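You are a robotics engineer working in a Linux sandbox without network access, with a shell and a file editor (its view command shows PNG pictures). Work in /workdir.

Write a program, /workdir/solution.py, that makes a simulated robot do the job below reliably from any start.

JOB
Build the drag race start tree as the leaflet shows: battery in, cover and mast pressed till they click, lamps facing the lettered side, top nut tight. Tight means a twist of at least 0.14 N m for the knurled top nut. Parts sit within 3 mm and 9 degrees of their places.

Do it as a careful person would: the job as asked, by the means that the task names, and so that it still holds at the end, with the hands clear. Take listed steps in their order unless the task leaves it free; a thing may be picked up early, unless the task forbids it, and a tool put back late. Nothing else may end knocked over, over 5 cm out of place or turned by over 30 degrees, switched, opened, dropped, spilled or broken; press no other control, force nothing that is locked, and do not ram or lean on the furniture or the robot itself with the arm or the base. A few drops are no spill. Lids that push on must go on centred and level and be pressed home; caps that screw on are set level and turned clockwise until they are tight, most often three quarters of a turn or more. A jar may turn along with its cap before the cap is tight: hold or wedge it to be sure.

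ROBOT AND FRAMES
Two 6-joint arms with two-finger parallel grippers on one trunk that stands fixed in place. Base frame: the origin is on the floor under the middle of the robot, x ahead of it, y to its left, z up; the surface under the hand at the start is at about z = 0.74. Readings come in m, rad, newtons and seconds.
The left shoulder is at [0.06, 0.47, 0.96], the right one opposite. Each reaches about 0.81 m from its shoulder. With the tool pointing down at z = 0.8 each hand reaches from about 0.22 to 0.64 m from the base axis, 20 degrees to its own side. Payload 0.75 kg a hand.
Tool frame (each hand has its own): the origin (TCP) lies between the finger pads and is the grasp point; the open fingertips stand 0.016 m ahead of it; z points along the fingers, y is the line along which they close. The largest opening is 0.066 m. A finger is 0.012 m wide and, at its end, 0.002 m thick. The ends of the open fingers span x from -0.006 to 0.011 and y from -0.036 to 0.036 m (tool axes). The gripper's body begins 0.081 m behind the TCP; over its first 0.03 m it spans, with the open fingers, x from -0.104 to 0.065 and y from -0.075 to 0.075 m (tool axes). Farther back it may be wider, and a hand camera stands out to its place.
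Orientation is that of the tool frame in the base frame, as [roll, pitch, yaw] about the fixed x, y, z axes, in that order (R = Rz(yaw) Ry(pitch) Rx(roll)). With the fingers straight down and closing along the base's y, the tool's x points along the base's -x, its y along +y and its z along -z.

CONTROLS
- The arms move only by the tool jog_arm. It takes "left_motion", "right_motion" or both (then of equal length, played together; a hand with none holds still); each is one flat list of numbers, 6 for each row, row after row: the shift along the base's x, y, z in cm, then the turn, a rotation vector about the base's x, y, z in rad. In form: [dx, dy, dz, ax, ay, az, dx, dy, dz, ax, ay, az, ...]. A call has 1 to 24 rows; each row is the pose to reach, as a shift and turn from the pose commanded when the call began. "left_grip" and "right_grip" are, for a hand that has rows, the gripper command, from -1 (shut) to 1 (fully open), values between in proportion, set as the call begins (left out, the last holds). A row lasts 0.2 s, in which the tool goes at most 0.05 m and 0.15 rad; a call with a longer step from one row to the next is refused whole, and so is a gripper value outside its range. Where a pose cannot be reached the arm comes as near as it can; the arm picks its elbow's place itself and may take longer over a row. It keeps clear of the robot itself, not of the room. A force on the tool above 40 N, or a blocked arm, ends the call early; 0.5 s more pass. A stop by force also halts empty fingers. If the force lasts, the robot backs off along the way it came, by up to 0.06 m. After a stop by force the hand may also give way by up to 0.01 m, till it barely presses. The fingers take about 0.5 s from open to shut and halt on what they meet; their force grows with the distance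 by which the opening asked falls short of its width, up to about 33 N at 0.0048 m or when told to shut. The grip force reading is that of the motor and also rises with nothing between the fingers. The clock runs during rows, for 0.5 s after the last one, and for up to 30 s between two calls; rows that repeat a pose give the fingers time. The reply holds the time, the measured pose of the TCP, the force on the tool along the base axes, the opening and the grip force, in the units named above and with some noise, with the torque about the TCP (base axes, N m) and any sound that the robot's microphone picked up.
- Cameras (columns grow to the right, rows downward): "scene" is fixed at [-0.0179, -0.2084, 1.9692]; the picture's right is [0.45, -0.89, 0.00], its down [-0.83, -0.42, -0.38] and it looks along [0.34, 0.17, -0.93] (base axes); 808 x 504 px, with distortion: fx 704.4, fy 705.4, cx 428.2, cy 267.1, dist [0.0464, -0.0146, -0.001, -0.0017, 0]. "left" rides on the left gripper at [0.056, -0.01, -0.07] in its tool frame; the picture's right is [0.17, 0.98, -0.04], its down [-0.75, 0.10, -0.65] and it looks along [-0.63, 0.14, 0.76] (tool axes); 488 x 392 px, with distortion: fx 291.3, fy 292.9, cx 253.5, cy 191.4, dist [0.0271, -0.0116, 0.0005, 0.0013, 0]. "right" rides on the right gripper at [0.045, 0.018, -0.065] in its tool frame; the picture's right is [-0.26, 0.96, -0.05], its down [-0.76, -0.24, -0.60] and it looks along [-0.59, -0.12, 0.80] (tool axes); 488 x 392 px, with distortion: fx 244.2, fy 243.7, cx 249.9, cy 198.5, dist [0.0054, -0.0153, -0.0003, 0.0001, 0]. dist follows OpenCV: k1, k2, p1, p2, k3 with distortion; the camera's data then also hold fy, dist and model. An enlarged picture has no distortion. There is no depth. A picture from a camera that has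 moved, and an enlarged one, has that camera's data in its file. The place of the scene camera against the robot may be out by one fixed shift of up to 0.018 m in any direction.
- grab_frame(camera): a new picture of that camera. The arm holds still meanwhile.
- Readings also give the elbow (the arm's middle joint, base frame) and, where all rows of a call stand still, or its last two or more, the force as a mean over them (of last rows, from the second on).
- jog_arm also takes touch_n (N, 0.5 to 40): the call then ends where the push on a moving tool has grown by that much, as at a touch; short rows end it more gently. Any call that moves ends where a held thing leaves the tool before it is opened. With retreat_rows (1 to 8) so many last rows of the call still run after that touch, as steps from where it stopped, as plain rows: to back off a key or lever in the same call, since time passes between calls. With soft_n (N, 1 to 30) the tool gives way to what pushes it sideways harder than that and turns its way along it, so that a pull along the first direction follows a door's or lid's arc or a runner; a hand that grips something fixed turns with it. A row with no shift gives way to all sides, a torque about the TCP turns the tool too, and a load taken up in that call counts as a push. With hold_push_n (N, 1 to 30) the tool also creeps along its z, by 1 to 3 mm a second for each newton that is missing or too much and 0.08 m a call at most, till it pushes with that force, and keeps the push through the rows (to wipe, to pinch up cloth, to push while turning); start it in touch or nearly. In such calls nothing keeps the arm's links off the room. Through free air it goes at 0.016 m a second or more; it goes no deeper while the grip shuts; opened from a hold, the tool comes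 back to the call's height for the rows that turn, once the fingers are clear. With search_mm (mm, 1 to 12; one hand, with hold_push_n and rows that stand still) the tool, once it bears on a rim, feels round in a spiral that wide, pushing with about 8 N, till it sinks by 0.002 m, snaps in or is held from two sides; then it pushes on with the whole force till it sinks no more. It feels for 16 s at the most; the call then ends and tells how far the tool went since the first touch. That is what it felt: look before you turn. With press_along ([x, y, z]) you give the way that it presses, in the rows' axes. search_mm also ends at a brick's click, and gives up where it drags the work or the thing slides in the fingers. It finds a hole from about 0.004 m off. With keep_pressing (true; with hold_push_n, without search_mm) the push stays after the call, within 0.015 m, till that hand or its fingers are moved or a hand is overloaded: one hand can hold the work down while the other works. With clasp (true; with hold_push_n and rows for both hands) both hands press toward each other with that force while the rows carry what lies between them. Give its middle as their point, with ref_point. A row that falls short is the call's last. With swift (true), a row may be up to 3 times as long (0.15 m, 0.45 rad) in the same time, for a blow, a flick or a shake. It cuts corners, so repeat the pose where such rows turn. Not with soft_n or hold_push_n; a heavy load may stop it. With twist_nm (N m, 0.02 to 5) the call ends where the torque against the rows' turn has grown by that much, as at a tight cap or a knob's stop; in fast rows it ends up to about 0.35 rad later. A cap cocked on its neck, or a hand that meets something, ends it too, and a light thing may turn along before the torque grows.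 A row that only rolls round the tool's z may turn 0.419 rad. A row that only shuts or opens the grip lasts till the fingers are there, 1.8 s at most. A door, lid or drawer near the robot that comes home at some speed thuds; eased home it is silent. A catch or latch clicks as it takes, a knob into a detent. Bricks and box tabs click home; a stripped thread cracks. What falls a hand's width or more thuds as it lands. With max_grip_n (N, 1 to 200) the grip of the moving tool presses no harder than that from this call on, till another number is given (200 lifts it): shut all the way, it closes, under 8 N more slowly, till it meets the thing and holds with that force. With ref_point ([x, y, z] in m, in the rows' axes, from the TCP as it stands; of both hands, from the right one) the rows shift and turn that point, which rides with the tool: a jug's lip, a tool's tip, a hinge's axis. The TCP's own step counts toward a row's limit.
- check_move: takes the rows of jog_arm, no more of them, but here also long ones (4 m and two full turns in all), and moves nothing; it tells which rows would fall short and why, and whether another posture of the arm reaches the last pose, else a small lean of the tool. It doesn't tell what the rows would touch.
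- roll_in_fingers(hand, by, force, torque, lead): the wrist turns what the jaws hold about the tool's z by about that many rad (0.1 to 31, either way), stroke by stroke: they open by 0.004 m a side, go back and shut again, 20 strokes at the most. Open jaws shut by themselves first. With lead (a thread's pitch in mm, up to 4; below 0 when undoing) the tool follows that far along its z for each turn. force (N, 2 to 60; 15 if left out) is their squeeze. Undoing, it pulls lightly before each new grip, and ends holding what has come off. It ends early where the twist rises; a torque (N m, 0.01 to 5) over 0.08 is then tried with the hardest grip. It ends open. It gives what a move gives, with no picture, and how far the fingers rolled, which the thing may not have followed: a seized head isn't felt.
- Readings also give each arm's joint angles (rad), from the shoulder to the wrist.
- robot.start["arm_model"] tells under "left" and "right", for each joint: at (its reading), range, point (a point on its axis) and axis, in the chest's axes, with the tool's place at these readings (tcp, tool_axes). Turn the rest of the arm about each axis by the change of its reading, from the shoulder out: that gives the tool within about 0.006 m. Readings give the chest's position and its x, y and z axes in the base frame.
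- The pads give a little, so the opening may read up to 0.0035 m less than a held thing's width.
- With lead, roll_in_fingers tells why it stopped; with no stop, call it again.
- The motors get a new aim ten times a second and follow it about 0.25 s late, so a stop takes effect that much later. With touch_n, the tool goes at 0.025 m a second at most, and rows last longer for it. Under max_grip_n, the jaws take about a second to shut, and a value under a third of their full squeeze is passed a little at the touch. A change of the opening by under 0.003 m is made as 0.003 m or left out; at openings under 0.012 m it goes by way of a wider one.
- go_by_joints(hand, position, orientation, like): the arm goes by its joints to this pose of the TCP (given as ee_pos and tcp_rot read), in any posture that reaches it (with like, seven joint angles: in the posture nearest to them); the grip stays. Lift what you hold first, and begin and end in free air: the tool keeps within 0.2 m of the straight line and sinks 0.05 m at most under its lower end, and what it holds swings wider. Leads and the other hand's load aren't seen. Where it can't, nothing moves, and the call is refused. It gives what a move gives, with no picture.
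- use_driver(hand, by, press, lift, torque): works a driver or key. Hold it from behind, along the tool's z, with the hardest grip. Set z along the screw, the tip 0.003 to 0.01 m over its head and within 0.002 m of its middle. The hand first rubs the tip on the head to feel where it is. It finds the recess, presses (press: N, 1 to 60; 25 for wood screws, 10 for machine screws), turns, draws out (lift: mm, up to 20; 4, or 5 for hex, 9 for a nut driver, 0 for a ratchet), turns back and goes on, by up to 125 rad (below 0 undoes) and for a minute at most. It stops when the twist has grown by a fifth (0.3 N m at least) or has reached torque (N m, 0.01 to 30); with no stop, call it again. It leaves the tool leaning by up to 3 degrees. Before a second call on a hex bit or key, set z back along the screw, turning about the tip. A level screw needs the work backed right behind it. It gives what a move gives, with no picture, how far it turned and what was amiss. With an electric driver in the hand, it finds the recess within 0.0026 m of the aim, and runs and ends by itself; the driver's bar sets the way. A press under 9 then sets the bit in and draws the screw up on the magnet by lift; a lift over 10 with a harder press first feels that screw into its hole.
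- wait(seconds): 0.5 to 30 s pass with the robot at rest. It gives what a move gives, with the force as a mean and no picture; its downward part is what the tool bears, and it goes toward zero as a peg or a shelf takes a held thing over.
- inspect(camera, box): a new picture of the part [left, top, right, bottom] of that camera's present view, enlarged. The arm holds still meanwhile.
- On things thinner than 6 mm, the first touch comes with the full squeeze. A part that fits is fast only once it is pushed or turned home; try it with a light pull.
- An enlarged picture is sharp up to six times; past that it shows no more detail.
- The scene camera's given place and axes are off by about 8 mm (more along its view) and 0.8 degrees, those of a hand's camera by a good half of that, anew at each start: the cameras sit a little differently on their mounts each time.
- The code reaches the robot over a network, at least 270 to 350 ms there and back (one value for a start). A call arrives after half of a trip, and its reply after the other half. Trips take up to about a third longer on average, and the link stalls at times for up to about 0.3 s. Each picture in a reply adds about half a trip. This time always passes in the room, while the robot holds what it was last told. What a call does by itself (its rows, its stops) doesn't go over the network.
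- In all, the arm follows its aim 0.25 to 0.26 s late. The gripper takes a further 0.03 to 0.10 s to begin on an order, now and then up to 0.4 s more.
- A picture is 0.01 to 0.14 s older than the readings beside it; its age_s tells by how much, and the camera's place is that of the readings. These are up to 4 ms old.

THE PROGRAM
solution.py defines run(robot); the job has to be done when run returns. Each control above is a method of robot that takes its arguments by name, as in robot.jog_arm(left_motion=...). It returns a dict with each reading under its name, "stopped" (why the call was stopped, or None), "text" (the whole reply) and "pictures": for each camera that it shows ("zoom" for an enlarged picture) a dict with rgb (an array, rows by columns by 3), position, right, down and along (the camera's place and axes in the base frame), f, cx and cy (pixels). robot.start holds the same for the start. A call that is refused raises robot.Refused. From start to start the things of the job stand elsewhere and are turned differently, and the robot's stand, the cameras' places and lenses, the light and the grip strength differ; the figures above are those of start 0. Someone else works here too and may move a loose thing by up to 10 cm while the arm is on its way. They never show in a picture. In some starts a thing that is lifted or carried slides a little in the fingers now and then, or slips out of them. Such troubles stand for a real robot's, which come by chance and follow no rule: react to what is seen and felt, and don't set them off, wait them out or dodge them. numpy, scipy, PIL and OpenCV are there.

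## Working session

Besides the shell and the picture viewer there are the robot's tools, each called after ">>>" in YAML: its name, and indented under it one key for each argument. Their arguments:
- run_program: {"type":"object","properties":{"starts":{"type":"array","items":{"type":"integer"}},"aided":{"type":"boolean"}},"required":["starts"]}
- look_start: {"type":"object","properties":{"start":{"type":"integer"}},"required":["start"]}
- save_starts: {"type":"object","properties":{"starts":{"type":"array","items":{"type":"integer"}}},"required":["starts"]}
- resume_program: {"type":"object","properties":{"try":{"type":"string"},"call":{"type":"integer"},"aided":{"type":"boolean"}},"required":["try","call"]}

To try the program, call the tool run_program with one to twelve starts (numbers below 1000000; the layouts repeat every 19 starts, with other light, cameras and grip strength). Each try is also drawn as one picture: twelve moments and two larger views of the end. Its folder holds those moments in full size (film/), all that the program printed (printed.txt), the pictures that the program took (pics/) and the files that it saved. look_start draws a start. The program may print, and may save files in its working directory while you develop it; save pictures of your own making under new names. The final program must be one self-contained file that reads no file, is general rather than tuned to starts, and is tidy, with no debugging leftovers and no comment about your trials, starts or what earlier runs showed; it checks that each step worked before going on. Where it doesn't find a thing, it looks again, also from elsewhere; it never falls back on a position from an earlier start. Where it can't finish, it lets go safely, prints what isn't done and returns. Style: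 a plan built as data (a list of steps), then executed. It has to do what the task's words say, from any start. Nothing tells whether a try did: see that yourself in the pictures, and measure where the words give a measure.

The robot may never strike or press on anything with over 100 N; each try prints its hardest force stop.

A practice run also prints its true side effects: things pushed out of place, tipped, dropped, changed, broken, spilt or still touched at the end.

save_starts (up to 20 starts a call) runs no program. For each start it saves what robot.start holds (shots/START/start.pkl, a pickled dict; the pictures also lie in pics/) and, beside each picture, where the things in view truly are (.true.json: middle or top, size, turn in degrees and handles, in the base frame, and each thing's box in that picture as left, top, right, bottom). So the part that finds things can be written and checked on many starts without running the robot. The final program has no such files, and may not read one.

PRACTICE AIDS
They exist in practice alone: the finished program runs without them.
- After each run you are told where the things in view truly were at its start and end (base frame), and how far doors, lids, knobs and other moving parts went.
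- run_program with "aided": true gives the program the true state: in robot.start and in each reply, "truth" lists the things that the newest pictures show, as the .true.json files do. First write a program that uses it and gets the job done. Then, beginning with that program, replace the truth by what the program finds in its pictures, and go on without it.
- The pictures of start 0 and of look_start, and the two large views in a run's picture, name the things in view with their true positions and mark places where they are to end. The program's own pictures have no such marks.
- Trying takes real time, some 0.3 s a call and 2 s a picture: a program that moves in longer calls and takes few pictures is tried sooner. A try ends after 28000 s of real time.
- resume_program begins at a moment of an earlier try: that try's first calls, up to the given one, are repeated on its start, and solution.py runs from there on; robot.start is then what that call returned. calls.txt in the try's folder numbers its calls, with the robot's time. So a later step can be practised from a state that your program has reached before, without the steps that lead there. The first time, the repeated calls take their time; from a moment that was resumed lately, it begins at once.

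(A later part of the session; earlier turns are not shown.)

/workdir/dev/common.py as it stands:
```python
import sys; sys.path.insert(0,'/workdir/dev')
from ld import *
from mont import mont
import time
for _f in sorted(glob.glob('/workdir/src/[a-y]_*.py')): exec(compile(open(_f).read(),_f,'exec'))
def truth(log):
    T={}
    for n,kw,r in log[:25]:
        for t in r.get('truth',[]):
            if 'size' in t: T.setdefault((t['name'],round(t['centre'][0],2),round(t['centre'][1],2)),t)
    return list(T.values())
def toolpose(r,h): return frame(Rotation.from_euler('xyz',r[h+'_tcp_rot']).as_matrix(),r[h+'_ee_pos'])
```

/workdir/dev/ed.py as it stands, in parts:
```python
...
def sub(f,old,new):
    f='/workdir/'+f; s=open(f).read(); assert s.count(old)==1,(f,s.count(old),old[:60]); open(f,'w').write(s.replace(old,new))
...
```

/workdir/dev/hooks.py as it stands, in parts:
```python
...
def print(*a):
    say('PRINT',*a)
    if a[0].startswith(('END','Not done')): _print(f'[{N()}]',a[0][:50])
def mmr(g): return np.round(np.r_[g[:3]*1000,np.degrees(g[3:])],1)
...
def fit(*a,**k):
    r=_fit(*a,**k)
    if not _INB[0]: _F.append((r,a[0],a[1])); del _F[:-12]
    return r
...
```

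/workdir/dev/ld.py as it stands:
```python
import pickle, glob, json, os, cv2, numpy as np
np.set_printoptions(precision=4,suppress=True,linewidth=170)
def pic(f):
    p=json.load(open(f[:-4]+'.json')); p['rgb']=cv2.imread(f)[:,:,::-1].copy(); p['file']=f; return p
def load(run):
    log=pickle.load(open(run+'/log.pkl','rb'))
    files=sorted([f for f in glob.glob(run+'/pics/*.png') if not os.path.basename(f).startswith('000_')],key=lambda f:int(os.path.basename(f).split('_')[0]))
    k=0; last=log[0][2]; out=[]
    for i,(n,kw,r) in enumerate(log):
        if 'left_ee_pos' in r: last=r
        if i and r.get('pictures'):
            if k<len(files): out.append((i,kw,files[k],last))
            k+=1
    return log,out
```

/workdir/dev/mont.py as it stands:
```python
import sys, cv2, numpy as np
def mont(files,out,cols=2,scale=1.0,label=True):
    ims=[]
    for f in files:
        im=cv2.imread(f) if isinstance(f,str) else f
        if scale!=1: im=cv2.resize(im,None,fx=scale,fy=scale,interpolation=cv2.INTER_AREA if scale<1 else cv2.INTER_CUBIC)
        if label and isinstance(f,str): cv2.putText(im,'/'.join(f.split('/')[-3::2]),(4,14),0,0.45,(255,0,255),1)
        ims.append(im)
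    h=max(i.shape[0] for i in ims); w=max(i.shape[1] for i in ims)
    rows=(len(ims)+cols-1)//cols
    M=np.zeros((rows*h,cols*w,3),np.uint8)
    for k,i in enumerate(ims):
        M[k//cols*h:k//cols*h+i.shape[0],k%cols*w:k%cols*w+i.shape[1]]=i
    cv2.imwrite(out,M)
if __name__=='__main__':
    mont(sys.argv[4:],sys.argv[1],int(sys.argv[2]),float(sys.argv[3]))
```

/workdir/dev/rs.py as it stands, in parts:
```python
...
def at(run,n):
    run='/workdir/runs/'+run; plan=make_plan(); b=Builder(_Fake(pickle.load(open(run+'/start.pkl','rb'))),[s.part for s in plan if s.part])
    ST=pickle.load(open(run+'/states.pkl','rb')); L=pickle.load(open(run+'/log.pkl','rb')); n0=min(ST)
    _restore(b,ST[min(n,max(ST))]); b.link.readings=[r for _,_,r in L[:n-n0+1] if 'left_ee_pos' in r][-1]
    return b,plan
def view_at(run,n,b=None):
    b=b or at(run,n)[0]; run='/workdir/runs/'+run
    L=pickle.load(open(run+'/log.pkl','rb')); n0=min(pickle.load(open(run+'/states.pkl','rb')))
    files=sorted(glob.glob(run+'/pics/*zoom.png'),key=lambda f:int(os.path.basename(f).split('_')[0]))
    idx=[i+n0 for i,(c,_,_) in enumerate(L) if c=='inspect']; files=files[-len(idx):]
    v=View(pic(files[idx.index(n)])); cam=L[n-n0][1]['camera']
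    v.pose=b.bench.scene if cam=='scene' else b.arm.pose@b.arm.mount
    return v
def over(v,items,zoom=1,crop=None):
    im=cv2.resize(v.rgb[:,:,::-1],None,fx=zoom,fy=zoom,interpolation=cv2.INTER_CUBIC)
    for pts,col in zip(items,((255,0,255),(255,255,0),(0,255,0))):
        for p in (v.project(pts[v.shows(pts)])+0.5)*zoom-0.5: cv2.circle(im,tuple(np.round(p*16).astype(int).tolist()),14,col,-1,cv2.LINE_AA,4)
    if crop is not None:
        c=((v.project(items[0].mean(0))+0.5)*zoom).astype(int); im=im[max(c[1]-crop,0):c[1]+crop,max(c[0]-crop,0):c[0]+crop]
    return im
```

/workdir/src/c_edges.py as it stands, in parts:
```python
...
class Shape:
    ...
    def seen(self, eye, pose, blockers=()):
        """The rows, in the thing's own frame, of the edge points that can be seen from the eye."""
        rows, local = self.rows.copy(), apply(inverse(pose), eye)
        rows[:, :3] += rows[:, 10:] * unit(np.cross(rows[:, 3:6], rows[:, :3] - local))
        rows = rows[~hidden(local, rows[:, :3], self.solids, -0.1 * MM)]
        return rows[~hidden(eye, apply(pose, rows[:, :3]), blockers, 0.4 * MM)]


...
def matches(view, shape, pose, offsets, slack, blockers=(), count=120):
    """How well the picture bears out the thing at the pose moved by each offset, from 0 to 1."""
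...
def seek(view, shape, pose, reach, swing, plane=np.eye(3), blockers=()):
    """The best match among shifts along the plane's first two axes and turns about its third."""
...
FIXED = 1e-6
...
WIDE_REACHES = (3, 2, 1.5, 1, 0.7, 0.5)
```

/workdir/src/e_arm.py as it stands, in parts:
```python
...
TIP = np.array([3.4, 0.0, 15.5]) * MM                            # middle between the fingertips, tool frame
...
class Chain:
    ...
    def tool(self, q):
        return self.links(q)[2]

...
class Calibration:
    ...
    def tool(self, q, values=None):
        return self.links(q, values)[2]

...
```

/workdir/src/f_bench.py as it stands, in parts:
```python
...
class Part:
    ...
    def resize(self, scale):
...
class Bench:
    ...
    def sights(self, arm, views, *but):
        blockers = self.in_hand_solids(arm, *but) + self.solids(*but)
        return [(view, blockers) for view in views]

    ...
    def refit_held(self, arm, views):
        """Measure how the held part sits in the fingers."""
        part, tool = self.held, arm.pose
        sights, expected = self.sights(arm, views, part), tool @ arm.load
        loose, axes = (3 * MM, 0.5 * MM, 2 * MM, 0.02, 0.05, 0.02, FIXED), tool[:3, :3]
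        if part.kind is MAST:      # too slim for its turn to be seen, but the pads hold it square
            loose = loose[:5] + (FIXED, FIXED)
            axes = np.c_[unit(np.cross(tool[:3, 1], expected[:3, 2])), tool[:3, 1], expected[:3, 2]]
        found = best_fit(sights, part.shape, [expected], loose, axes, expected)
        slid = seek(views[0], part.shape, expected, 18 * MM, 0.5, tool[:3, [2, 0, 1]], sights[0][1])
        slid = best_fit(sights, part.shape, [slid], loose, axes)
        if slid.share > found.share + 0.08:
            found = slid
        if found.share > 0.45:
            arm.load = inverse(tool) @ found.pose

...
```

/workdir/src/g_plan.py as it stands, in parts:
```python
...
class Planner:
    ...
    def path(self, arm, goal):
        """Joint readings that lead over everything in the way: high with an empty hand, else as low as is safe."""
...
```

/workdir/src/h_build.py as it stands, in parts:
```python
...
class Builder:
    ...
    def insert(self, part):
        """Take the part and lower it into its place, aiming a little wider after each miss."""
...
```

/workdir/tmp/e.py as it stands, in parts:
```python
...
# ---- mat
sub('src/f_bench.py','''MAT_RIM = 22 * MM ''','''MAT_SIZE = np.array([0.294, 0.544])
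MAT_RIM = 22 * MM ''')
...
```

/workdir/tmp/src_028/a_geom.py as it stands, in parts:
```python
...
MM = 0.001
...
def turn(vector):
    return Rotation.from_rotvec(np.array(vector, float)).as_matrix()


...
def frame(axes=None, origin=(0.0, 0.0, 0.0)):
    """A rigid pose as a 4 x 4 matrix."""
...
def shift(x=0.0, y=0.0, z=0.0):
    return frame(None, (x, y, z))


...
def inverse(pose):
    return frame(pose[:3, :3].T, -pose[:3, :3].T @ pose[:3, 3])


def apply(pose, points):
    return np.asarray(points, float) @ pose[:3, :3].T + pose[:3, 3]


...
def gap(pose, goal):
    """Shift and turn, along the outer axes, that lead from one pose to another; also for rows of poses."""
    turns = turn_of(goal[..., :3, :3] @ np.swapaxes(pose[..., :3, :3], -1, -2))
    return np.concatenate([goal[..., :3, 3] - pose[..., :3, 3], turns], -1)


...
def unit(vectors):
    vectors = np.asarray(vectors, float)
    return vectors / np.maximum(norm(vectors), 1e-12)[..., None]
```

```bash
cd /workdir && cat src/c_edges.py
```

```text
# ---------------------------------------------------------------- edge models and their fit to pictures

class Shape:
    """The edges by which a thing is recognised and the convex solids that hide them; built in mm."""

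    def __init__(self, spacing=1.5):
        self.spacing = spacing
        self.rows = np.zeros((0, 11))
        self.solids = []

    def line(self, start, end, dark=(0, 0, 0), weight=1.0, radius=0.0):
        """A straight edge; dark points to its darker side. With a radius: the outline of a cylinder."""
        start, end = np.array(start, float), np.array(end, float)
        count = max(1, int(norm(end - start) / self.spacing))
        points = start + np.outer((np.arange(count) + 0.75) / (count + 0.5), end - start)
        rest = np.r_[unit(end - start), dark, weight, radius * MM]
        self.rows = np.vstack([self.rows, np.c_[points * MM, np.tile(rest, (count, 1))]])

    def loop(self, corners, inside=0, weight=1.0):
        """A closed outline whose inside is darker (-1), brighter (1) or either (0)."""
        for start, end in zip(corners, np.roll(corners, -1, 0)):
            self.line(start, end, inside * unit((start + end) / 2 - corners.mean(0)), weight)

    def solid(self, *outlines):
        planes = ConvexHull(np.vstack(outlines) * MM).equations
        self.solids.append(np.unique(planes.round(7), axis=0))

    def prism(self, lower, upper, weights=(1.0, 1.0, 1.0)):
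        """A solid between two outlines, with weights for its lower, rising and upper edges."""
        self.solid(lower, upper)
        self.loop(lower, weight=weights[0])
        self.loop(upper, weight=weights[2])
        for start, end in zip(lower, upper):
            self.line(start, end, weight=weights[1])
        self.rows = self.rows[self.rows[:, 9] > 0]

    def placed(self, pose=np.eye(4), scale=1.0):
        other = Shape()
        axes = pose[:3, :3].T
        other.rows = np.c_[apply(pose, self.rows[:, :3] * scale), self.rows[:, 3:6] @ axes,
                           self.rows[:, 6:9] @ axes, self.rows[:, 9], self.rows[:, 10] * scale]
        for planes in self.solids:
            normals = planes[:, :3] @ axes
            other.solids.append(np.c_[normals, planes[:, 3] * scale - normals @ pose[:3, 3]])
        return other

    def __add__(self, other):
        both = Shape()
        both.rows, both.solids = np.vstack([self.rows, other.rows]), self.solids + other.solids
        return both

    def seen(self, eye, pose, blockers=()):
        """The rows, in the thing's own frame, of the edge points that can be seen from the eye."""
        rows, local = self.rows.copy(), apply(inverse(pose), eye)
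        rows[:, :3] += rows[:, 10:] * unit(np.cross(rows[:, 3:6], rows[:, :3] - local))
        rows = rows[~hidden(local, rows[:, :3], self.solids, -0.1 * MM)]
        return rows[~hidden(eye, apply(pose, rows[:, :3]), blockers, 0.4 * MM)]


def rectangle(half_x, half_y, z, x=0.0, y=0.0):
    return np.array([[x + a * half_x, y + b * half_y, z] for a, b in ((-1, -1), (1, -1), (1, 1), (-1, 1))], float)


def circle(radius, z, sides=24):
    angles = np.arange(sides) * 2 * np.pi / sides
    return np.c_[radius * np.cos(angles), radius * np.sin(angles), np.full(sides, float(z))]


def hidden(eye, points, solids, margin):
    """Which points lie behind or in one of the solids, grown by the margin."""
    behind = np.zeros(len(points), bool)
    for planes in solids:
        rate = (points - eye) @ planes[:, :3].T
        cut = (margin - planes[:, :3] @ eye - planes[:, 3]) / np.where(np.abs(rate) < 1e-12, 1e-12, rate)
        enter = np.where(rate <= -1e-12, cut, 0.0).max(1, initial=0.0)
        behind |= enter < np.where(rate > -1e-12, cut, 1.0).min(1, initial=1.0)
    return behind


def outline(view, rows, pose):
    """Pixels of edge points, their normals toward the brighter side, and whether that side is known."""
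    pixels = view.project(apply(pose, rows[:, :3]))
    along = view.project(apply(pose, rows[:, :3] + 0.1 * MM * rows[:, 3:6])) - pixels
    normals = unit(along)[:, ::-1] * (1, -1)
    dark = ((view.project(apply(pose, rows[:, :3] + 0.1 * MM * rows[:, 6:9])) - pixels) * normals).sum(1)
    return pixels, np.where(dark[:, None] > 0, -normals, normals), rows[:, 6:9].any(1)


def without_grid(view, density):
    """The picture with thin bright lines taken out, on a scale that lifts the dark tones."""
    size = int(np.clip(2 * round(0.45 * density + 0.3) + 1, 3, 9))
    if ("plain", size) not in view.cache:
        opened = cv2.morphologyEx(cv2.GaussianBlur(view.rgb, (0, 0), 0.7), cv2.MORPH_OPEN,
                                  cv2.getStructuringElement(cv2.MORPH_ELLIPSE if size > 3 else cv2.MORPH_RECT, (size, size)))
        view.cache["plain", size] = np.log(opened.astype(np.float32) + 120)
    return view.cache["plain", size]


def edge_maps(view, density, slack):
    """For 16 signed and 8 unsigned directions, how near (within about slack mm) a matching edge is."""
    factor = min(1.0, round(1.3 / (slack * density), 2))
    if ("edges", factor) not in view.cache:
        image = cv2.resize(without_grid(view, density), None, fx=factor, fy=factor, interpolation=cv2.INTER_AREA)
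        gx, gy = cv2.Scharr(image, -1, 1, 0, scale=1 / 16), cv2.Scharr(image, -1, 0, 1, scale=1 / 16)
        size = np.sqrt((gx * gx + gy * gy).mean(2))
        angle = 0.5 * np.arctan2(2 * (gx * gy).sum(2), (gx * gx - gy * gy).sum(2))
        normal = np.dstack([np.cos(angle), np.sin(angle)])
        light = image.max(2)
        angle += np.pi * (cv2.Scharr(light, -1, 1, 0) * normal[..., 0] + cv2.Scharr(light, -1, 0, 1) * normal[..., 1] < 0)
        here = np.indices(size.shape, np.float32)[::-1].transpose(1, 2, 0)
        crest = size >= 0.95 * np.maximum(sample(size, here + normal), sample(size, here - normal))
        strength = crest * np.clip(np.log(np.maximum(size, 1e-6) / 0.012) / np.log(7), 0, 1)
        maps = np.zeros((24,) + size.shape, np.uint8)
        for k in range(16):
            match = (240 * strength * np.clip(2 - np.abs(wrap(angle - k * np.pi / 8)) / 0.24, 0, 1)).astype(np.uint8)
            near = cv2.dilate(match, np.ones((3, 3), np.uint8))
            maps[k] = match // 6 + near // 2 + cv2.dilate(near, np.ones((3, 3), np.uint8)) // 3
        maps[16:] = np.maximum(maps[:8], maps[8:16])
        maps[:, [0, -1]] = maps[:, :, [0, -1]] = 0
        view.cache["edges", factor] = maps
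    return view.cache["edges", factor], factor


def map_index(normals, signed):
    step = np.round(np.arctan2(normals[:, 1], normals[:, 0]) / (np.pi / 8)).astype(int)
    return np.where(signed, step % 16, 16 + step % 8)


def thinned(rows, count):
    """So many rows, drawn evenly by their weight."""
    total = np.cumsum(rows[:, 9])
    return rows[np.searchsorted(total, (np.arange(count) + 0.5) / count * total[-1])]


def matches(view, shape, pose, offsets, slack, blockers=(), count=120):
    """How well the picture bears out the thing at the pose moved by each offset, from 0 to 1."""
    rows = shape.seen(view.eye, pose, blockers)
    rows = rows[view.shows(apply(pose, rows[:, :3]))]
    if len(rows) < 8:
        return np.zeros(len(offsets))
    rows = thinned(rows, count)
    points = apply(pose, rows[:, :3])
    density = 1.25 ** round(np.log(view.pixels_per_mm(points.mean(0))) / np.log(1.25))
    maps, factor = edge_maps(view, density, slack)
    pixels = ((view.project(points + offsets[:, None]) + 0.5) * factor).astype(int)
    pixels = np.clip(pixels, 0, np.array(maps.shape[:0:-1]) - 1)
    return maps[map_index(*outline(view, rows, pose)[1:]), pixels[..., 1], pixels[..., 0]].mean(1) / 240


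def lattice(reach, step, first=(1, 0, 0), second=(0, 1, 0)):
    ticks = np.arange(-round(reach / step), round(reach / step) + 1) * step
    return (ticks[:, None, None] * np.array(first) + ticks[None, :, None] * np.array(second)).reshape(-1, 3)


def seek(view, shape, pose, reach, swing, plane=np.eye(3), blockers=()):
    """The best match among shifts along the plane's first two axes and turns about its third."""
    middle = apply(pose, shape.rows[:, :3].mean(0))
    size = norm(np.cross(apply(pose, shape.rows[:, :3]) - middle, plane[:, 2])).max()
    for slack in (1.6, 0.7):
        offsets = lattice(reach, slack * MM, plane[:, 0], plane[:, 1])
        step = 1.5 * slack * MM / size
        found = []
        for angle in np.arange(-round(swing / step), round(swing / step) + 1) * step:
            turned = shift(*middle) @ frame(turn(plane[:, 2] * angle)) @ shift(*-middle) @ pose
            scores = matches(view, shape, turned, offsets, slack, blockers) - 0.5 * norm(offsets) - 0.02 * abs(angle)
            found.append((scores.max(), offsets[scores.argmax()], turned))
        _, offset, turned = max(found, key=lambda entry: entry[0])
        pose, middle = shift(*offset) @ turned, middle + offset
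        reach, swing = min(reach, 2.1 * MM), min(swing, step)
    return pose


def sweep(view, shape, rest, low, high, period):
    """Poses in a rectangle of an overhead view at which a thing resting so may lie, the likeliest first."""
    maps, factor = edge_maps(view, 2.0, 1.6)
    middle = apply(rest, shape.rows[:, :3]).mean(0)
    size = norm((apply(rest, shape.rows[:, :3]) - middle)[:, :2]).max()
    step = MM / (view.pixels_per_mm(middle) * factor)
    half = int(np.clip(0.07 * view.eye[2], 0.025, 0.05) / step)
    windows = sliding_window_view(np.pad(maps, ((0, 0), (2 * half,) * 2, (2 * half,) * 2)), (2 * half + 1,) * 2, (1, 2))
    found = []
    for x, y in product(*(np.arange(a + half * step, b + half * step, 2 * half * step) for a, b in zip(low, high))):
        for yaw in np.arange(0, period, 3.5 * MM / size):
            pose = upright((x, y, 0), yaw) @ rest
            rows = shape.seen(view.eye, pose)
            pixels, normals, signed = outline(view, thinned(rows, 80), pose)
            pixels = np.clip(((pixels + 0.5) * factor).astype(int) + half, 0, np.array(windows.shape[2:0:-1]) - 1)
            scores = windows[map_index(normals, signed), pixels[:, 1], pixels[:, 0]].sum(0, np.int32)
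            for _ in range(2):
                i, j = np.unravel_index(scores.argmax(), scores.shape)
                found.append((scores[i, j], shift((half - i) * step, (half - j) * step) @ pose))
                scores[max(i - 12, 0):i + 12, max(j - 12, 0):j + 12] = 0
    return [pose for _, pose in sorted(found, key=lambda entry: -entry[0])]


def edge_offsets(view, image, pixels, normals, signed, reach):
    """How far along its normal each point's edge lies in the picture, and how distinct it is."""
    ticks = np.arange(-np.ceil(reach) - 2, np.ceil(reach) + 2.1, 0.5)
    sideways = normals[:, ::-1] * (1, -1)
    lines = pixels[:, None] + ticks[:, None] * normals[:, None]
    profile = sum(sample(image, lines + k * sideways[:, None], cv2.INTER_CUBIC) for k in (-2, -1, 0, 1, 2)) / 5
    rise = profile[:, 4:] - profile[:, :-4]
    size = np.sqrt((rise * rise).mean(2))
    size[signed[:, None] & (profile[:, 4:].max(2) < profile[:, :-4].max(2))] = 0
    inner, ticks = size[:, 1:-1], ticks[3:-3]
    peak = (inner >= size[:, :-2]) & (inner > size[:, 2:])
    merit = peak * np.sqrt(np.clip(inner - 0.006, 0, 0.12)) / (1 + (1.6 * ticks / reach) ** 2)
    each, best = np.arange(len(size)), merit.argmax(1)
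    before, top, after = (size[each, best + k] for k in range(3))
    fine = 0.25 * (after - before) / np.maximum(2 * top - before - after, 1e-9)
    return ticks[best] + np.clip(fine, -0.3, 0.3), (merit[each, best] > 0) * np.clip((top - 0.008) / 0.03, 0, 1)


@dataclass
class Fit:
    pose: np.ndarray
    scale: float
    share: float      # of the edge points in view that the picture bears out
    count: float      # of the edge points in view


def merit(found):
    return found.count * (found.share - 0.35)


def fit(sights, shape, pose, loose, axes=np.eye(3), prior=None, reaches=(1.5, 1.0, 0.6, 0.4, 0.3)):
    """Refine a pose on (view, blockers) pairs, with one shape for all or a list of one for each.

    Loose is the prior's spread along the axes, about them, and in scale.
    """
    prior = pose if prior is None else prior
    shapes = shape if isinstance(shape, list) else [shape] * len(sights)
    middle = shapes[0].rows[:, :3].mean(0)
    basis = np.kron(np.eye(2), axes)
    scale, share, count = 1.0, 0.0, 0.0
    for reach in reaches:
        firmness = np.diag(1 / np.square(loose))
        pull = firmness @ np.r_[gap(pose @ shift(*middle), prior @ shift(*middle)) @ basis, 1 - scale]
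        hits = count = 0.0
        for (view, blockers), shape in zip(sights, shapes):
            rows = shape.placed(scale=scale).seen(view.eye, pose, blockers)
            rows = rows[view.shows(apply(pose, rows[:, :3]), 5)]
            if len(rows) < 4:
                continue
            points = apply(pose, rows[:, :3])
            density = view.pixels_per_mm(points.mean(0))
            pixels, normals, signed = outline(view, rows, pose)
            span = max(reach * density, 1.5)
            miss, distinct = edge_offsets(view, without_grid(view, density), pixels, normals, signed, span)
            arms = points - apply(pose, middle)
            moves = [a + 0 * arms for a in axes.T] + [np.cross(a, arms) for a in axes.T] + [points - pose[:3, 3]]
            slope = np.stack([((view.project(points + 1e-5 * m) - pixels) * normals).sum(1) for m in moves], 1) / 1e-5
            weight = rows[:, 9] * distinct / (1 + (miss / (0.5 * span)) ** 2) ** 2
            firmness += slope.T * weight @ slope
            pull += slope.T @ (weight * miss)
            hits += (rows[:, 9] * distinct * (np.abs(miss) < max(0.3 * density, 1.0))).sum()
            count += rows[:, 9].sum()
        step = np.linalg.solve(firmness, pull)
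        pose = nudged(pose @ shift(*middle), basis @ step[:6]) @ shift(*-middle)
        scale, share = scale * (1 + step[6]), hits / max(count, 1.0)
    return Fit(pose, scale, share, count)


def best_fit(sights, shape, starts, loose, axes=np.eye(3), prior=None):
    """The best fit from several starts and from small hops round it, since parallel edges can mislead a single one."""
    middle = shift(*shape.rows[:, :3].mean(0))
    sizes = np.repeat([1.6 * MM, 0.06], 3)
    hops = np.diag(sizes)[loose[:6] > 0.6 * sizes] @ np.kron(np.eye(2), axes).T
    best = fit(sights, shape, starts[0], loose, axes, prior)
    for stage in range(4):
        if stage:
            starts = [nudged(best.pose @ middle, hop) @ inverse(middle) for hop in np.vstack([hops, -hops])]
        rival = max((fit(sights, shape, start, loose, axes, prior) for start in starts), key=merit)
        if rival.share > best.share + 0.03:
            best = rival
        elif stage:
            break
    return best


FIXED = 1e-6
ON_TABLE = (0.01, 0.01, FIXED, FIXED, FIXED, 0.2, FIXED)
ANY_SIZE = ON_TABLE[:6] + (0.05,)
LEANING = (5 * MM, 5 * MM, 2 * MM, 0.15, 0.15, 0.15, FIXED)
WIDE_REACHES = (3, 2, 1.5, 1, 0.7, 0.5)
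```

```bash
cd /workdir && cat dev/rs.py; grep -n "=====" runs/027_start207/trace.txt | head -8; cat tmp/t35_moved.txt
```

```text
# offline: restore the builder's state at a call of a run
exec(open('/workdir/dev/common.py').read()); _src=open('/workdir/dev/hooks.py').read(); exec(_src[:_src.index('class _Rec')]); exec(_src[_src.index('def mmr'):_src.index('def draw')])
class _Fake:
    def __init__(s,st): s.start=st
def at(run,n):
    run='/workdir/runs/'+run; plan=make_plan(); b=Builder(_Fake(pickle.load(open(run+'/start.pkl','rb'))),[s.part for s in plan if s.part])
    ST=pickle.load(open(run+'/states.pkl','rb')); L=pickle.load(open(run+'/log.pkl','rb')); n0=min(ST)
    _restore(b,ST[min(n,max(ST))]); b.link.readings=[r for _,_,r in L[:n-n0+1] if 'left_ee_pos' in r][-1]
    return b,plan
def view_at(run,n,b=None):
    b=b or at(run,n)[0]; run='/workdir/runs/'+run
    L=pickle.load(open(run+'/log.pkl','rb')); n0=min(pickle.load(open(run+'/states.pkl','rb')))
    files=sorted(glob.glob(run+'/pics/*zoom.png'),key=lambda f:int(os.path.basename(f).split('_')[0]))
    idx=[i+n0 for i,(c,_,_) in enumerate(L) if c=='inspect']; files=files[-len(idx):]
    v=View(pic(files[idx.index(n)])); cam=L[n-n0][1]['camera']
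    v.pose=b.bench.scene if cam=='scene' else b.arm.pose@b.arm.mount
    return v
def over(v,items,zoom=1,crop=None):
    im=cv2.resize(v.rgb[:,:,::-1],None,fx=zoom,fy=zoom,interpolation=cv2.INTER_CUBIC)
    for pts,col in zip(items,((255,0,255),(255,255,0),(0,255,0))):
        for p in (v.project(pts[v.shows(pts)])+0.5)*zoom-0.5: cv2.circle(im,tuple(np.round(p*16).astype(int).tolist()),14,col,-1,cv2.LINE_AA,4)
    if crop is not None:
        c=((v.project(items[0].mean(0))+0.5)*zoom).astype(int); im=im[max(c[1]-crop,0):c[1]+crop,max(c[0]-crop,0):c[0]+crop]
    return im
1:[0] ===== find the parts t=0
19:[42] ===== bring the base within reach t=110
66:[140] ===== lay the battery in its bay t=354
97:[201] ===== press the cover on till it clicks t=513
124:[249] ===== press the mast in till it clicks t=629
184:[347] ===== slide on lamp pod 1 (red) t=870
215:[410] ===== slide on lamp pod 2 (green) t=1044
234:[438] ===== slide on lamp pod 3 (amber) t=1112
```

```bash
cd /workdir && dev/tq 027_start207 249 347; grep -h "  held " runs/02[678]_start*/trace.txt | awk '{ok=0; m=0; for(i=3;i<=NF;i++) if ($i ~ /^[01]\.[0-9][0-9]\//) {split($i,a,"/"); if (a[1]>m) m=a[1]}; if (m<0.55) print}' | cut -c1-120; grep -h "  held " runs/02[678]_start*/trace.txt | wc -l
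```

```text
[249] ===== press the mast in till it clicks t=629
[249] SEARCH
[249] PICK mast right w12 tilt0 cost0.8
[252] learn [0.3 0.9 0.8 0.1 0.1 0.1] unc 0.6
[252] refit mast True 0.89/396 [-0.1 0. 0. -0. 0. 0.2]
[255] home_in 2 calls [0.4 0.1 1.5 -0.1 0. 0.1]
[257] gripped w 11.4 32.8
[260] learn [0.2 0.2 -0.7 -0.1 0. 0.] unc 0.6
[261] held mast 0.79/276 0.86/311 [8.5 -0.1 -1.8 0. 5.4 -0.]
[261] refit base True 0.74/289 [0.3 0.3 0. 0. 0. 0.1]
[261] mouth 0.77/162 [0. -0. 0.]
[274] home_in 12 calls [0.5 2.9 2.7 0.4 -0.2 -0.]
[275] lower [0. 7.6 17.8 1. -0.4 0.1] F [3.7 1.6 25.7] w 12.0
[276] WIGGLE [1. 4.5 13.6 0.4 -0.4 0.2] F [2. -1.8 22.9] w 11.6
[277] lower [1.7 8. 12.2 1.1 -0.7 0.3] F [6.6 3.7 26.6] w 11.8
[278] WIGGLE [-2. 6.8 6.9 0.6 -0.2 0.4] F [3.6 0.8 22.7] w 12.2
[279] lower [-2. 6.8 6.9 0.6 -0.2 0.4] F [6.5 4.7 29.2] w 12.2
[280] WIGGLE [-2. 6.8 6.9 0.7 -0.3 0.4] F [-2.6 -5.7 22.1] w 12.2
[281] WIGGLE [-2. 7.3 7.1 0.9 -0.3 0.5] F [-3.1 -6.2 22.8] w 12.2
[285] learn [0. 0.1 -0.3 -0.1 -0. 0.] unc 0.6
[286] held mast 0.08/274 0.41/222 [0. 0. 0. 0. 0. 0.]
[286] refit base True 0.68/324 [0.1 0. 0. 0. 0. 0.1]
[286] mouth 0.74/205 [0. -0. 0.1]
[293] home_in 6 calls [-0.4 0.3 0.3 0.1 -0.1 -0.2]
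[294] lower [0.4 1.5 12.7 0.2 -0.1 -0.2] F [0.6 -0.6 2.8] w 12.0
[295] lower [-1.4 1.5 7.5 0.1 0. -0.1] F [-2.7 -4.2 3.5] w 12.0
[296] lower [-0.5 3. 7.2 0.6 -0.2 -0.2] F [1.5 0.7 9.6] w 12.0
[297] WIGGLE [-2.1 2.4 7.1 0.4 -0.1 -0.2] F [0.1 -1.2 8.3] w 12.0
[298] WIGGLE [-6.9 4.4 7.1 0.3 0.2 -0.] F [4.7 7.1 9.1] w 12.0
[302] learn [0.1 -0.5 -0.1 -0. 0.1 -0.1] unc 0.5
[303] held mast 0.07/269 0.39/216 [0. 0. 0. 0. 0. 0.]
[303] refit base True 0.73/331 [-0. 0. 0. 0. 0. -0.]
[303] mouth 0.79/205 [0. -0. 0.]
[307] home_in 3 calls [0.2 0.1 -0.5 0.1 -0. -0.1]
[308] lower [0. 0.7 13.8 0.2 0. -0.2] F [0.9 0.3 3.6] w 11.6
[309] lower [0. 0.4 7. 0.2 0. -0.2] F [1.2 1.4 4.9] w 11.6
[310] lower [1.1 2.4 6.6 0.6 -0.2 -0.2] F [4. 3.3 9.] w 11.4
[311] WIGGLE [1. 2.3 7.2 0.5 -0.2 -0.3] F [1.3 3.2 8.7] w 11.4
[312] WIGGLE [-2.3 1.2 6. 0.1 0.1 -0.1] F [2.6 2.7 9.5] w 11.4
[316] learn [-0.4 0.4 0.5 0. -0. 0.1] unc 0.5
[317] held mast 0.29/266 0.87/229 [15.9 0.3 -18.1 -0.2 12.3 -0.]
[317] refit base True 0.80/317 [0.1 -0. 0. 0. 0. -0.]
[317] mouth 0.97/187 [-0. -0. 0.1]
[320] home_in 2 calls [0.3 0.3 0.3 -0. 0. 0.]
[321] lower [1.3 3.5 21.8 0.8 -0.2 -0.2] F [1.5 -0.7 9.8] w 11.4
[322] WIGGLE [-0.8 -2. 15.8 -0.4 0.2 0.] F [-6. -6.6 -0.6] w 11.4
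[323] lower [-0.8 -2. 8.7 -0.4 0.3 -0.2] F [1. 0.4 3.3] w 11.4
[324] lower [-1.4 -1.6 3.1 -0.4 0.3 -0.1] F [-1.1 -1.7 6.1] w 11.4
[325] lower [-0.3 1.7 2.9 0.3 -0. -0.1] F [2. 1.7 9.7] w 11.4
[326] press 6 [-0.1 1.6 2.2 0.4 -0.2 -0.] F [2.7 3.9 10.] w 11.4
[331] learn [0.4 0.5 0.2 0.1 -0. -0.1] unc 0.9
[332] refit base True 0.57/119 [-0.7 -2.2 0. 0. -0. 0.]
[332] SEAT mast 0.81/473 [0.4 1.5 0.9 -0.5 0.3 -0.3]
[332] PRESSHOME
[334] learn [-0.2 -0.3 0.2 0.1 -0.1 0.1] unc 0.5
[334] refit base True 0.76/224 [0.4 2.1 0. -0. -0. -0.]
[340] home_in 5 calls [0.4 -0.7 0.7 0.6 -0.1 -0.]
[343] press 10 [-0.4 0. 155.5] F [4.9 3.9 14.4] w 4.4
[344] !jog_arm: None | heard: snap
[344] press 16 [-0.2 -0.6 155.] F [-0.7 -4.1 15.9] w 4.4
[347] ===== slide on lamp pod 1 (red) t=870
[347] SEARCH
[347] PICK red pod left w22 tilt0 cost3.6
[191]   held cover 0.51/604 0.42/594 [-1.7 -0.5 -1.4  2.4 -1.4  0.4]
[286]   held mast 0.08/274 0.41/222 [0. 0. 0. 0. 0. 0.]
[303]   held mast 0.07/269 0.39/216 [0. 0. 0. 0. 0. 0.]
321
```

```bash
cd /workdir && cat dev/common.py; cat dev/ed.py; python3 - <<'E'
import sys; sys.path.insert(0,'dev')
from ed import *
sub('f_bench', '''        slid = seek(views[0], part.shape, expected, 18 * MM, 0.5, tool[:3, [2, 0, 1]], sights[0][1])
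        slid = best_fit(sights, part.shape, [slid], loose, axes)
        if slid.share > found.share + 0.08:
            found = slid
''','''        for reach, swing in ((18 * MM, 0.5), (4 * MM, 0.25), (40 * MM, 0.8)):
            slid = seek(views[0], part.shape, expected, reach, swing, tool[:3, [2, 0, 1]], sights[0][1])
            slid = best_fit(sights, part.shape, [slid], loose, axes)
            if slid.share > found.share + 0.08:
                found = slid
            if found.share > 0.6:
                break
''')
E
cat > dev/t38.py <<'E'
exec(open('/workdir/dev/rs.py').read())
import time
_bf=best_fit
def best_fit(*a,**k):
    r=_bf(*a,**k); print('   %.2f/%d'%(r.share,r.count),end=''); return r
for run,n in (('027_start207',286),('027_start207',303),('028_start209',56)):
    b,plan=at(run,n); views=[view_at(run,n-1,b),view_at(run,n,b)]
    b0,_=at(run,n-1); b.arm.load=l0=b0.arm.load
    for v in views: v.cache['grey']=np.array([100,100,100])
    t=time.time(); b.bench.refit_held(b.arm,views); print(run,n,mmr(gap(l0,b.arm.load)),'%.1fs'%(time.time()-t))
E
OMP_NUM_THREADS=1 python3 dev/t38.py; cat tmp/t35_moved.txt
```

```text
import sys; sys.path.insert(0,'/workdir/dev')
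from ld import *
from mont import mont
import time
for _f in sorted(glob.glob('/workdir/src/[a-y]_*.py')): exec(compile(open(_f).read(),_f,'exec'))
def truth(log):
    T={}
    for n,kw,r in log[:25]:
        for t in r.get('truth',[]):
            if 'size' in t: T.setdefault((t['name'],round(t['centre'][0],2),round(t['centre'][1],2)),t)
    return list(T.values())
def toolpose(r,h): return frame(Rotation.from_euler('xyz',r[h+'_tcp_rot']).as_matrix(),r[h+'_ee_pos'])
# tiny edit helper: sub(file, old, new); between(file, start, end, new) replaces from start up to (not incl.) end
def sub(f,old,new):
    f='/workdir/'+f; s=open(f).read(); assert s.count(old)==1,(f,s.count(old),old[:60]); open(f,'w').write(s.replace(old,new))
def between(f,a,b,new):
    f='/workdir/'+f; s=open(f).read(); assert s.count(a)==1,(f,s.count(a),a); i=s.index(a); j=len(s) if b is None else s.index(b,i+1); open(f,'w').write(s[:i]+new+s[j:]); return s[i:j]
   0.09/274   0.41/222027_start207 286 [0. 0. 0. 0. 0. 0.] 0.8s
   0.07/268   0.39/216027_start207 303 [0. 0. 0. 0. 0. 0.] 0.8s
ok 0 1 37s R0 F:bat r48/11L || r26/0 r39/15!7 r12/15 F:red l22/0 r22/15 F:gre l22/15 r22/0 F:amb l22/0 r22/15 MOVED:amber(114,217 r570) r58/0 F:amb l22/15 r22/0 F:whi l22/0 r22/0 F:nut r27/15 r27/0
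ok 1 1 11s R0 || r26/0 r39/0 r12/0 r22/15 r22/0 r22/15 r22/0 r22/0 MOVED:white(66,107 r269) r22/0 r27/0
ok 2 1 44s R0 F:cov r39/15 MOVED:amber(175,299 r586) R0 F:amb r22/15 F:amb r58/0 S:base [-180  -60] l28/15 || l26/15 r39/0 r12/0 l22/0 l22/0 r22/0 r22/0 r22/0 l22/0 l26/0Traceback (most recent call last):
  File "<stdin>", line 3, in <module>
  File "/workdir/dev/ed.py", line 3, in sub
    f='/workdir/'+f; s=open(f).read(); assert s.count(old)==1,(f,s.count(old),old[:60]); open(f,'w').write(s.replace(old,new))
                       ~~~~^^^
FileNotFoundError: [Errno 2] No such file or directory: '/workdir/f_bench'
Traceback (most recent call last):
  File "/workdir/dev/t38.py", line 7, in <module>
    b,plan=at(run,n); views=[view_at(run,n-1,b),view_at(run,n,b)]
                             ~~~~~~~^^^^^^^^^^^
  File "<string>", line 15, in view_at
ValueError: 55 is not in list
```

```bash
cd /workdir && python3 - <<'E'
import sys; sys.path.insert(0,'dev')
from ed import *
sub('src/f_bench.py', '''        slid = seek(views[0], part.shape, expected, 18 * MM, 0.5, tool[:3, [2, 0, 1]], sights[0][1])
        slid = best_fit(sights, part.shape, [slid], loose, axes)
        if slid.share > found.share + 0.08:
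            found = slid
''','''        for reach, swing in ((18 * MM, 0.5), (4 * MM, 0.25), (40 * MM, 0.8)):
            slid = seek(views[0], part.shape, expected, reach, swing, tool[:3, [2, 0, 1]], sights[0][1])
            slid = best_fit(sights, part.shape, [slid], loose, axes)
            if slid.share > found.share + 0.08:
                found = slid
            if found.share > 0.6:
                break
''')
E
grep -n "held battery" runs/028_start209/trace.txt; sed -i "s/('028_start209',56)/('028_start209',57)/" dev/t38.py;  OMP_NUM_THREADS=1 python3 dev/t38.py
```

```text
28:[56]   held battery 0.38/172 0.79/170 [-2.2  0.3 -0.5  6.6 -0.2 -2.1]
52:[103]   held battery 0.83/314 0.82/311 [ 1.3 -0.1  1.3 -0.2  0.2 -0.3]
72:[133]   held battery 0.83/314 0.84/314 [-0.5 -0.2 -0.2  0.  -0.7 -0.5]
   0.09/274   0.41/222   0.16/293   0.53/177027_start207 286 [ 17.5   0.2 -40.7   0.1  20.3   0. ] 2.5s
   0.07/268   0.39/216   0.48/242   0.39/216027_start207 303 [ 24.3   1.1 -23.3   1.   15.9   0. ] 2.9sTraceback (most recent call last):
  File "/workdir/dev/t38.py", line 7, in <module>
    b,plan=at(run,n); views=[view_at(run,n-1,b),view_at(run,n,b)]
                                                ~~~~~~~^^^^^^^^^
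  File "<string>", line 15, in view_at
ValueError: 57 is not in list
```

```bash
cd /workdir && cat > dev/t38b.py <<'E'
exec(open('/workdir/dev/rs.py').read())
run='027_start207'
lt=at(run,318)[0].arm.load
ims=[]
for n in (286,303,317):
    b,plan=at(run,n); views=[view_at(run,n-1,b),view_at(run,n,b)]
    part=b.bench.held; tool=b.arm.pose; sights=b.bench.sights(b.arm,views,part)
    expected=tool@lt
    loose=(3 * MM, 0.5 * MM, 2 * MM, 0.02, 0.05, FIXED, FIXED)
    axes = np.c_[unit(np.cross(tool[:3, 1], expected[:3, 2])), tool[:3, 1], expected[:3, 2]]
    f=best_fit(sights,part.shape,[expected],loose,axes); print(n,f.share,f.count,mmr(gap(lt,inverse(tool)@f.pose)))
    for v,bl in sights:
        ims.append(cv2.resize(over(v,[apply(f.pose,part.shape.seen(v.eye,f.pose,bl)[:,:3])]),(488,392)))
cv2.imwrite('tmp/a.png',np.vstack([np.hstack(ims[0::2]),np.hstack(ims[1::2])]))
E
OMP_NUM_THREADS=1 python3 dev/t38b.py
```

```text
286 0.42129656036140584 233.0 [ 6.5 -1.9 -3.3  1.3  5.6 -0.4]
303 0.4286566241360877 230.0 [ 8.1  0.8 -6.  -0.   6.   0. ]
317 0.8621617327669906 227.0 [ 0.   0.  -0.3 -0.   0.1  0. ]
```

View /workdir/tmp/a.png

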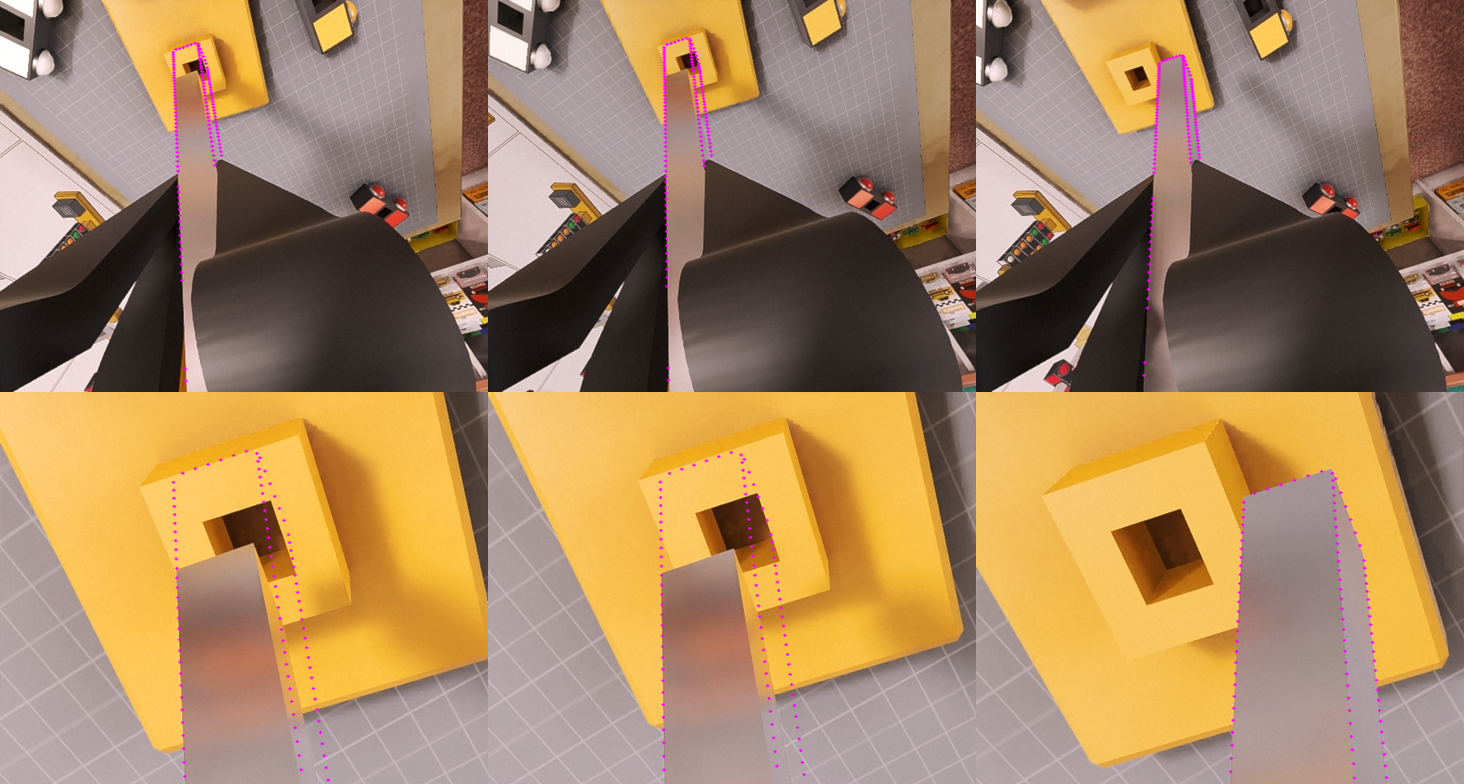

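```bash
cd /workdir && cat > dev/t38b.py <<'E'
exec(open('/workdir/dev/rs.py').read())
run='027_start207'
for n in (286,303):
    b,plan=at(run,n); views=[view_at(run,n-1,b),view_at(run,n,b)]
    part=b.bench.held; tool=b.arm.pose; sights=b.bench.sights(b.arm,views,part)
    l0=b.arm.load; expected=tool@l0
    loose=(3 * MM, 0.5 * MM, 2 * MM, 0.02, 0.05, FIXED, FIXED)
    axes = np.c_[unit(np.cross(tool[:3, 1], expected[:3, 2])), tool[:3, 1], expected[:3, 2]]
    R=[]
    for a in np.arange(-0.4,0.41,0.04):
        for s in np.arange(-30,31,5):
            st=tool@shift(*TIP)@frame(turn((0,a,0)))@shift(*-TIP)@l0@shift(z=s*MM)
            f=fit(sights,part.shape,st,loose,axes,reaches=WIDE_REACHES)
            R.append((f.share,f.count,a,s,mmr(gap(l0,inverse(tool)@f.pose)),[round(float(matches(v,part.shape,f.pose,np.zeros((1,3)),sl,bl)[0]),2) for v,bl in sights for sl in (1.6,0.7)]))
    R.sort(key=lambda e:-e[0])
    for r in R[:6]: print(n,'%.2f %d %.2f %d'%r[:4],r[4],r[5])
    p=seek(views[0], part.shape, expected, 18*MM, 0.5, tool[:3, [2, 0, 1]], sights[0][1])
    print(' seek',mmr(gap(l0,inverse(tool)@p)),[round(float(matches(v,part.shape,p,np.zeros((1,3)),sl,bl)[0]),2) for v,bl in sights for sl in (1.6,0.7)])
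E
OMP_NUM_THREADS=1 python3 dev/t38b.py; grep -n "MAST\b\|def mast" -A12 src/d_shapes.py | sed -n 1,60p
```

```text
286 0.57 147 0.32 30 [ 14.8   1.2 -51.3  -0.9  22.2  -0. ] [0.66, 0.59, 0.63, 0.56]
286 0.57 147 0.28 30 [ 14.8   1.3 -51.5  -0.8  22.1  -0. ] [0.67, 0.6, 0.62, 0.56]
286 0.56 147 0.24 30 [ 14.7   1.1 -51.   -0.5  21.5   0. ] [0.65, 0.6, 0.61, 0.55]
286 0.56 148 0.24 25 [ 14.7   1.1 -50.7  -0.7  21.6   0. ] [0.66, 0.59, 0.61, 0.55]
286 0.55 176 0.28 25 [ 17.5   0.3 -41.4   0.3  19.8   0. ] [0.64, 0.57, 0.62, 0.57]
286 0.55 178 0.32 25 [ 17.4   0.2 -40.7   0.3  19.8   0. ] [0.63, 0.55, 0.63, 0.57]
 seek [ 23.    0.  -27.6  -0.   20.1   0. ] [0.58, 0.48, 0.53, 0.4]
303 0.55 164 0.20 20 [ 14.3   0.9 -45.5  -0.   17.8   0. ] [0.66, 0.56, 0.55, 0.47]
303 0.53 167 0.24 20 [ 14.1   0.7 -44.4   0.   17.7   0. ] [0.67, 0.57, 0.55, 0.49]
303 0.53 165 0.24 25 [ 14.2   0.8 -44.8  -0.1  18.    0. ] [0.63, 0.56, 0.55, 0.48]
303 0.53 230 0.40 30 [ 17.3  -3.6 -16.8   1.4  16.2   0.2] [0.61, 0.53, 0.63, 0.56]
303 0.53 179 0.28 15 [ 19.6   2.8 -42.5  -2.1  21.9  -0.1] [0.62, 0.54, 0.51, 0.46]
303 0.53 179 0.28 20 [ 19.6   2.9 -43.1  -2.2  22.   -0.1] [0.59, 0.54, 0.54, 0.44]
 seek [ 23.2  -0.  -23.2  -0.   18.7   0. ] [0.6, 0.47, 0.51, 0.39]
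51:def mast_shape():
52-    shape = Shape(2.0)
53-    shape.prism(rectangle(6, 6, 0), rectangle(6, 6, MAST_SHOULDER))
54-    shape.prism(rectangle(6, 6, MAST_SHOULDER), rectangle(3.2, 3.2, MAST_NECK), (0, 1, 1))
55-    shape.solid(circle(2.2, MAST_NECK), circle(2.2, MAST_TOP))
56-    shape.loop(circle(2.2, MAST_TOP, 12))
57-    for side in (-1, 1):
58-        shape.line((0, 0, MAST_NECK), (0, 0, MAST_TOP), radius=side * 2.85)
59-    return shape
60-
61-
62-def block_shape():
63-    shape = Shape(2.0)
--
149:MAST = Kind(mast_shape(), (((-6, -6, 0), (6, 6, MAST_NECK)), ((-3, -3, 0), (3, 3, MAST_TOP))), QUARTER,
150-            tuple((way, 12, (0, 0, height), 60, cost) for way in (0, QUARTER) for height, cost in ((85, 0), (120, 1))))
151-BLOCK = Kind(block_shape(), (((-22, -22, 0), (22, 22, BLOCK_TOP)),), QUARTER)
152-POD = Kind(pod_shape(), (((-29.1, -11.05, 0), (29.1, 11.05, POD_HEIGHT)), ((-27, -18, 2), (-10, 0, 19)),
153-                         ((10, -18, 2), (27, 0, 19))), 4 * QUARTER,
154-           ((QUARTER, 22.1, (0, 0, 11), 15, 0), (QUARTER, 22.1, (0, 0, 15.5), 45, 3), (0, 58.2, (0, 0, 10.5), 180, 2)),
155-           tuple(product((-23, -14, 14, 23), (-5, 5), (POD_HEIGHT,))) + tuple(product((-21, -16, 16, 21), (-16,), (6, 15))))
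156-NUT = Kind(nut_shape(), (((-13.5, -13.5, 0), (13.5, 13.5, 20)),), 0.01,
157-           tuple((way, 27, (0, 0, 4.5), 180, 0) for way in np.arange(6) * np.pi / 6),
158-           tuple(product((-7, 7), (-7, 7), (0, 19))))
159-
160-TINTS = {"red": (0.81, -0.3, -0.51), "green": (-0.66, 0.75, -0.09), "amber": (0.52, 0.28, -0.8),
161-         "blue": (-0.6, -0.18, 0.78), "white": (0, 0, 0)}
```

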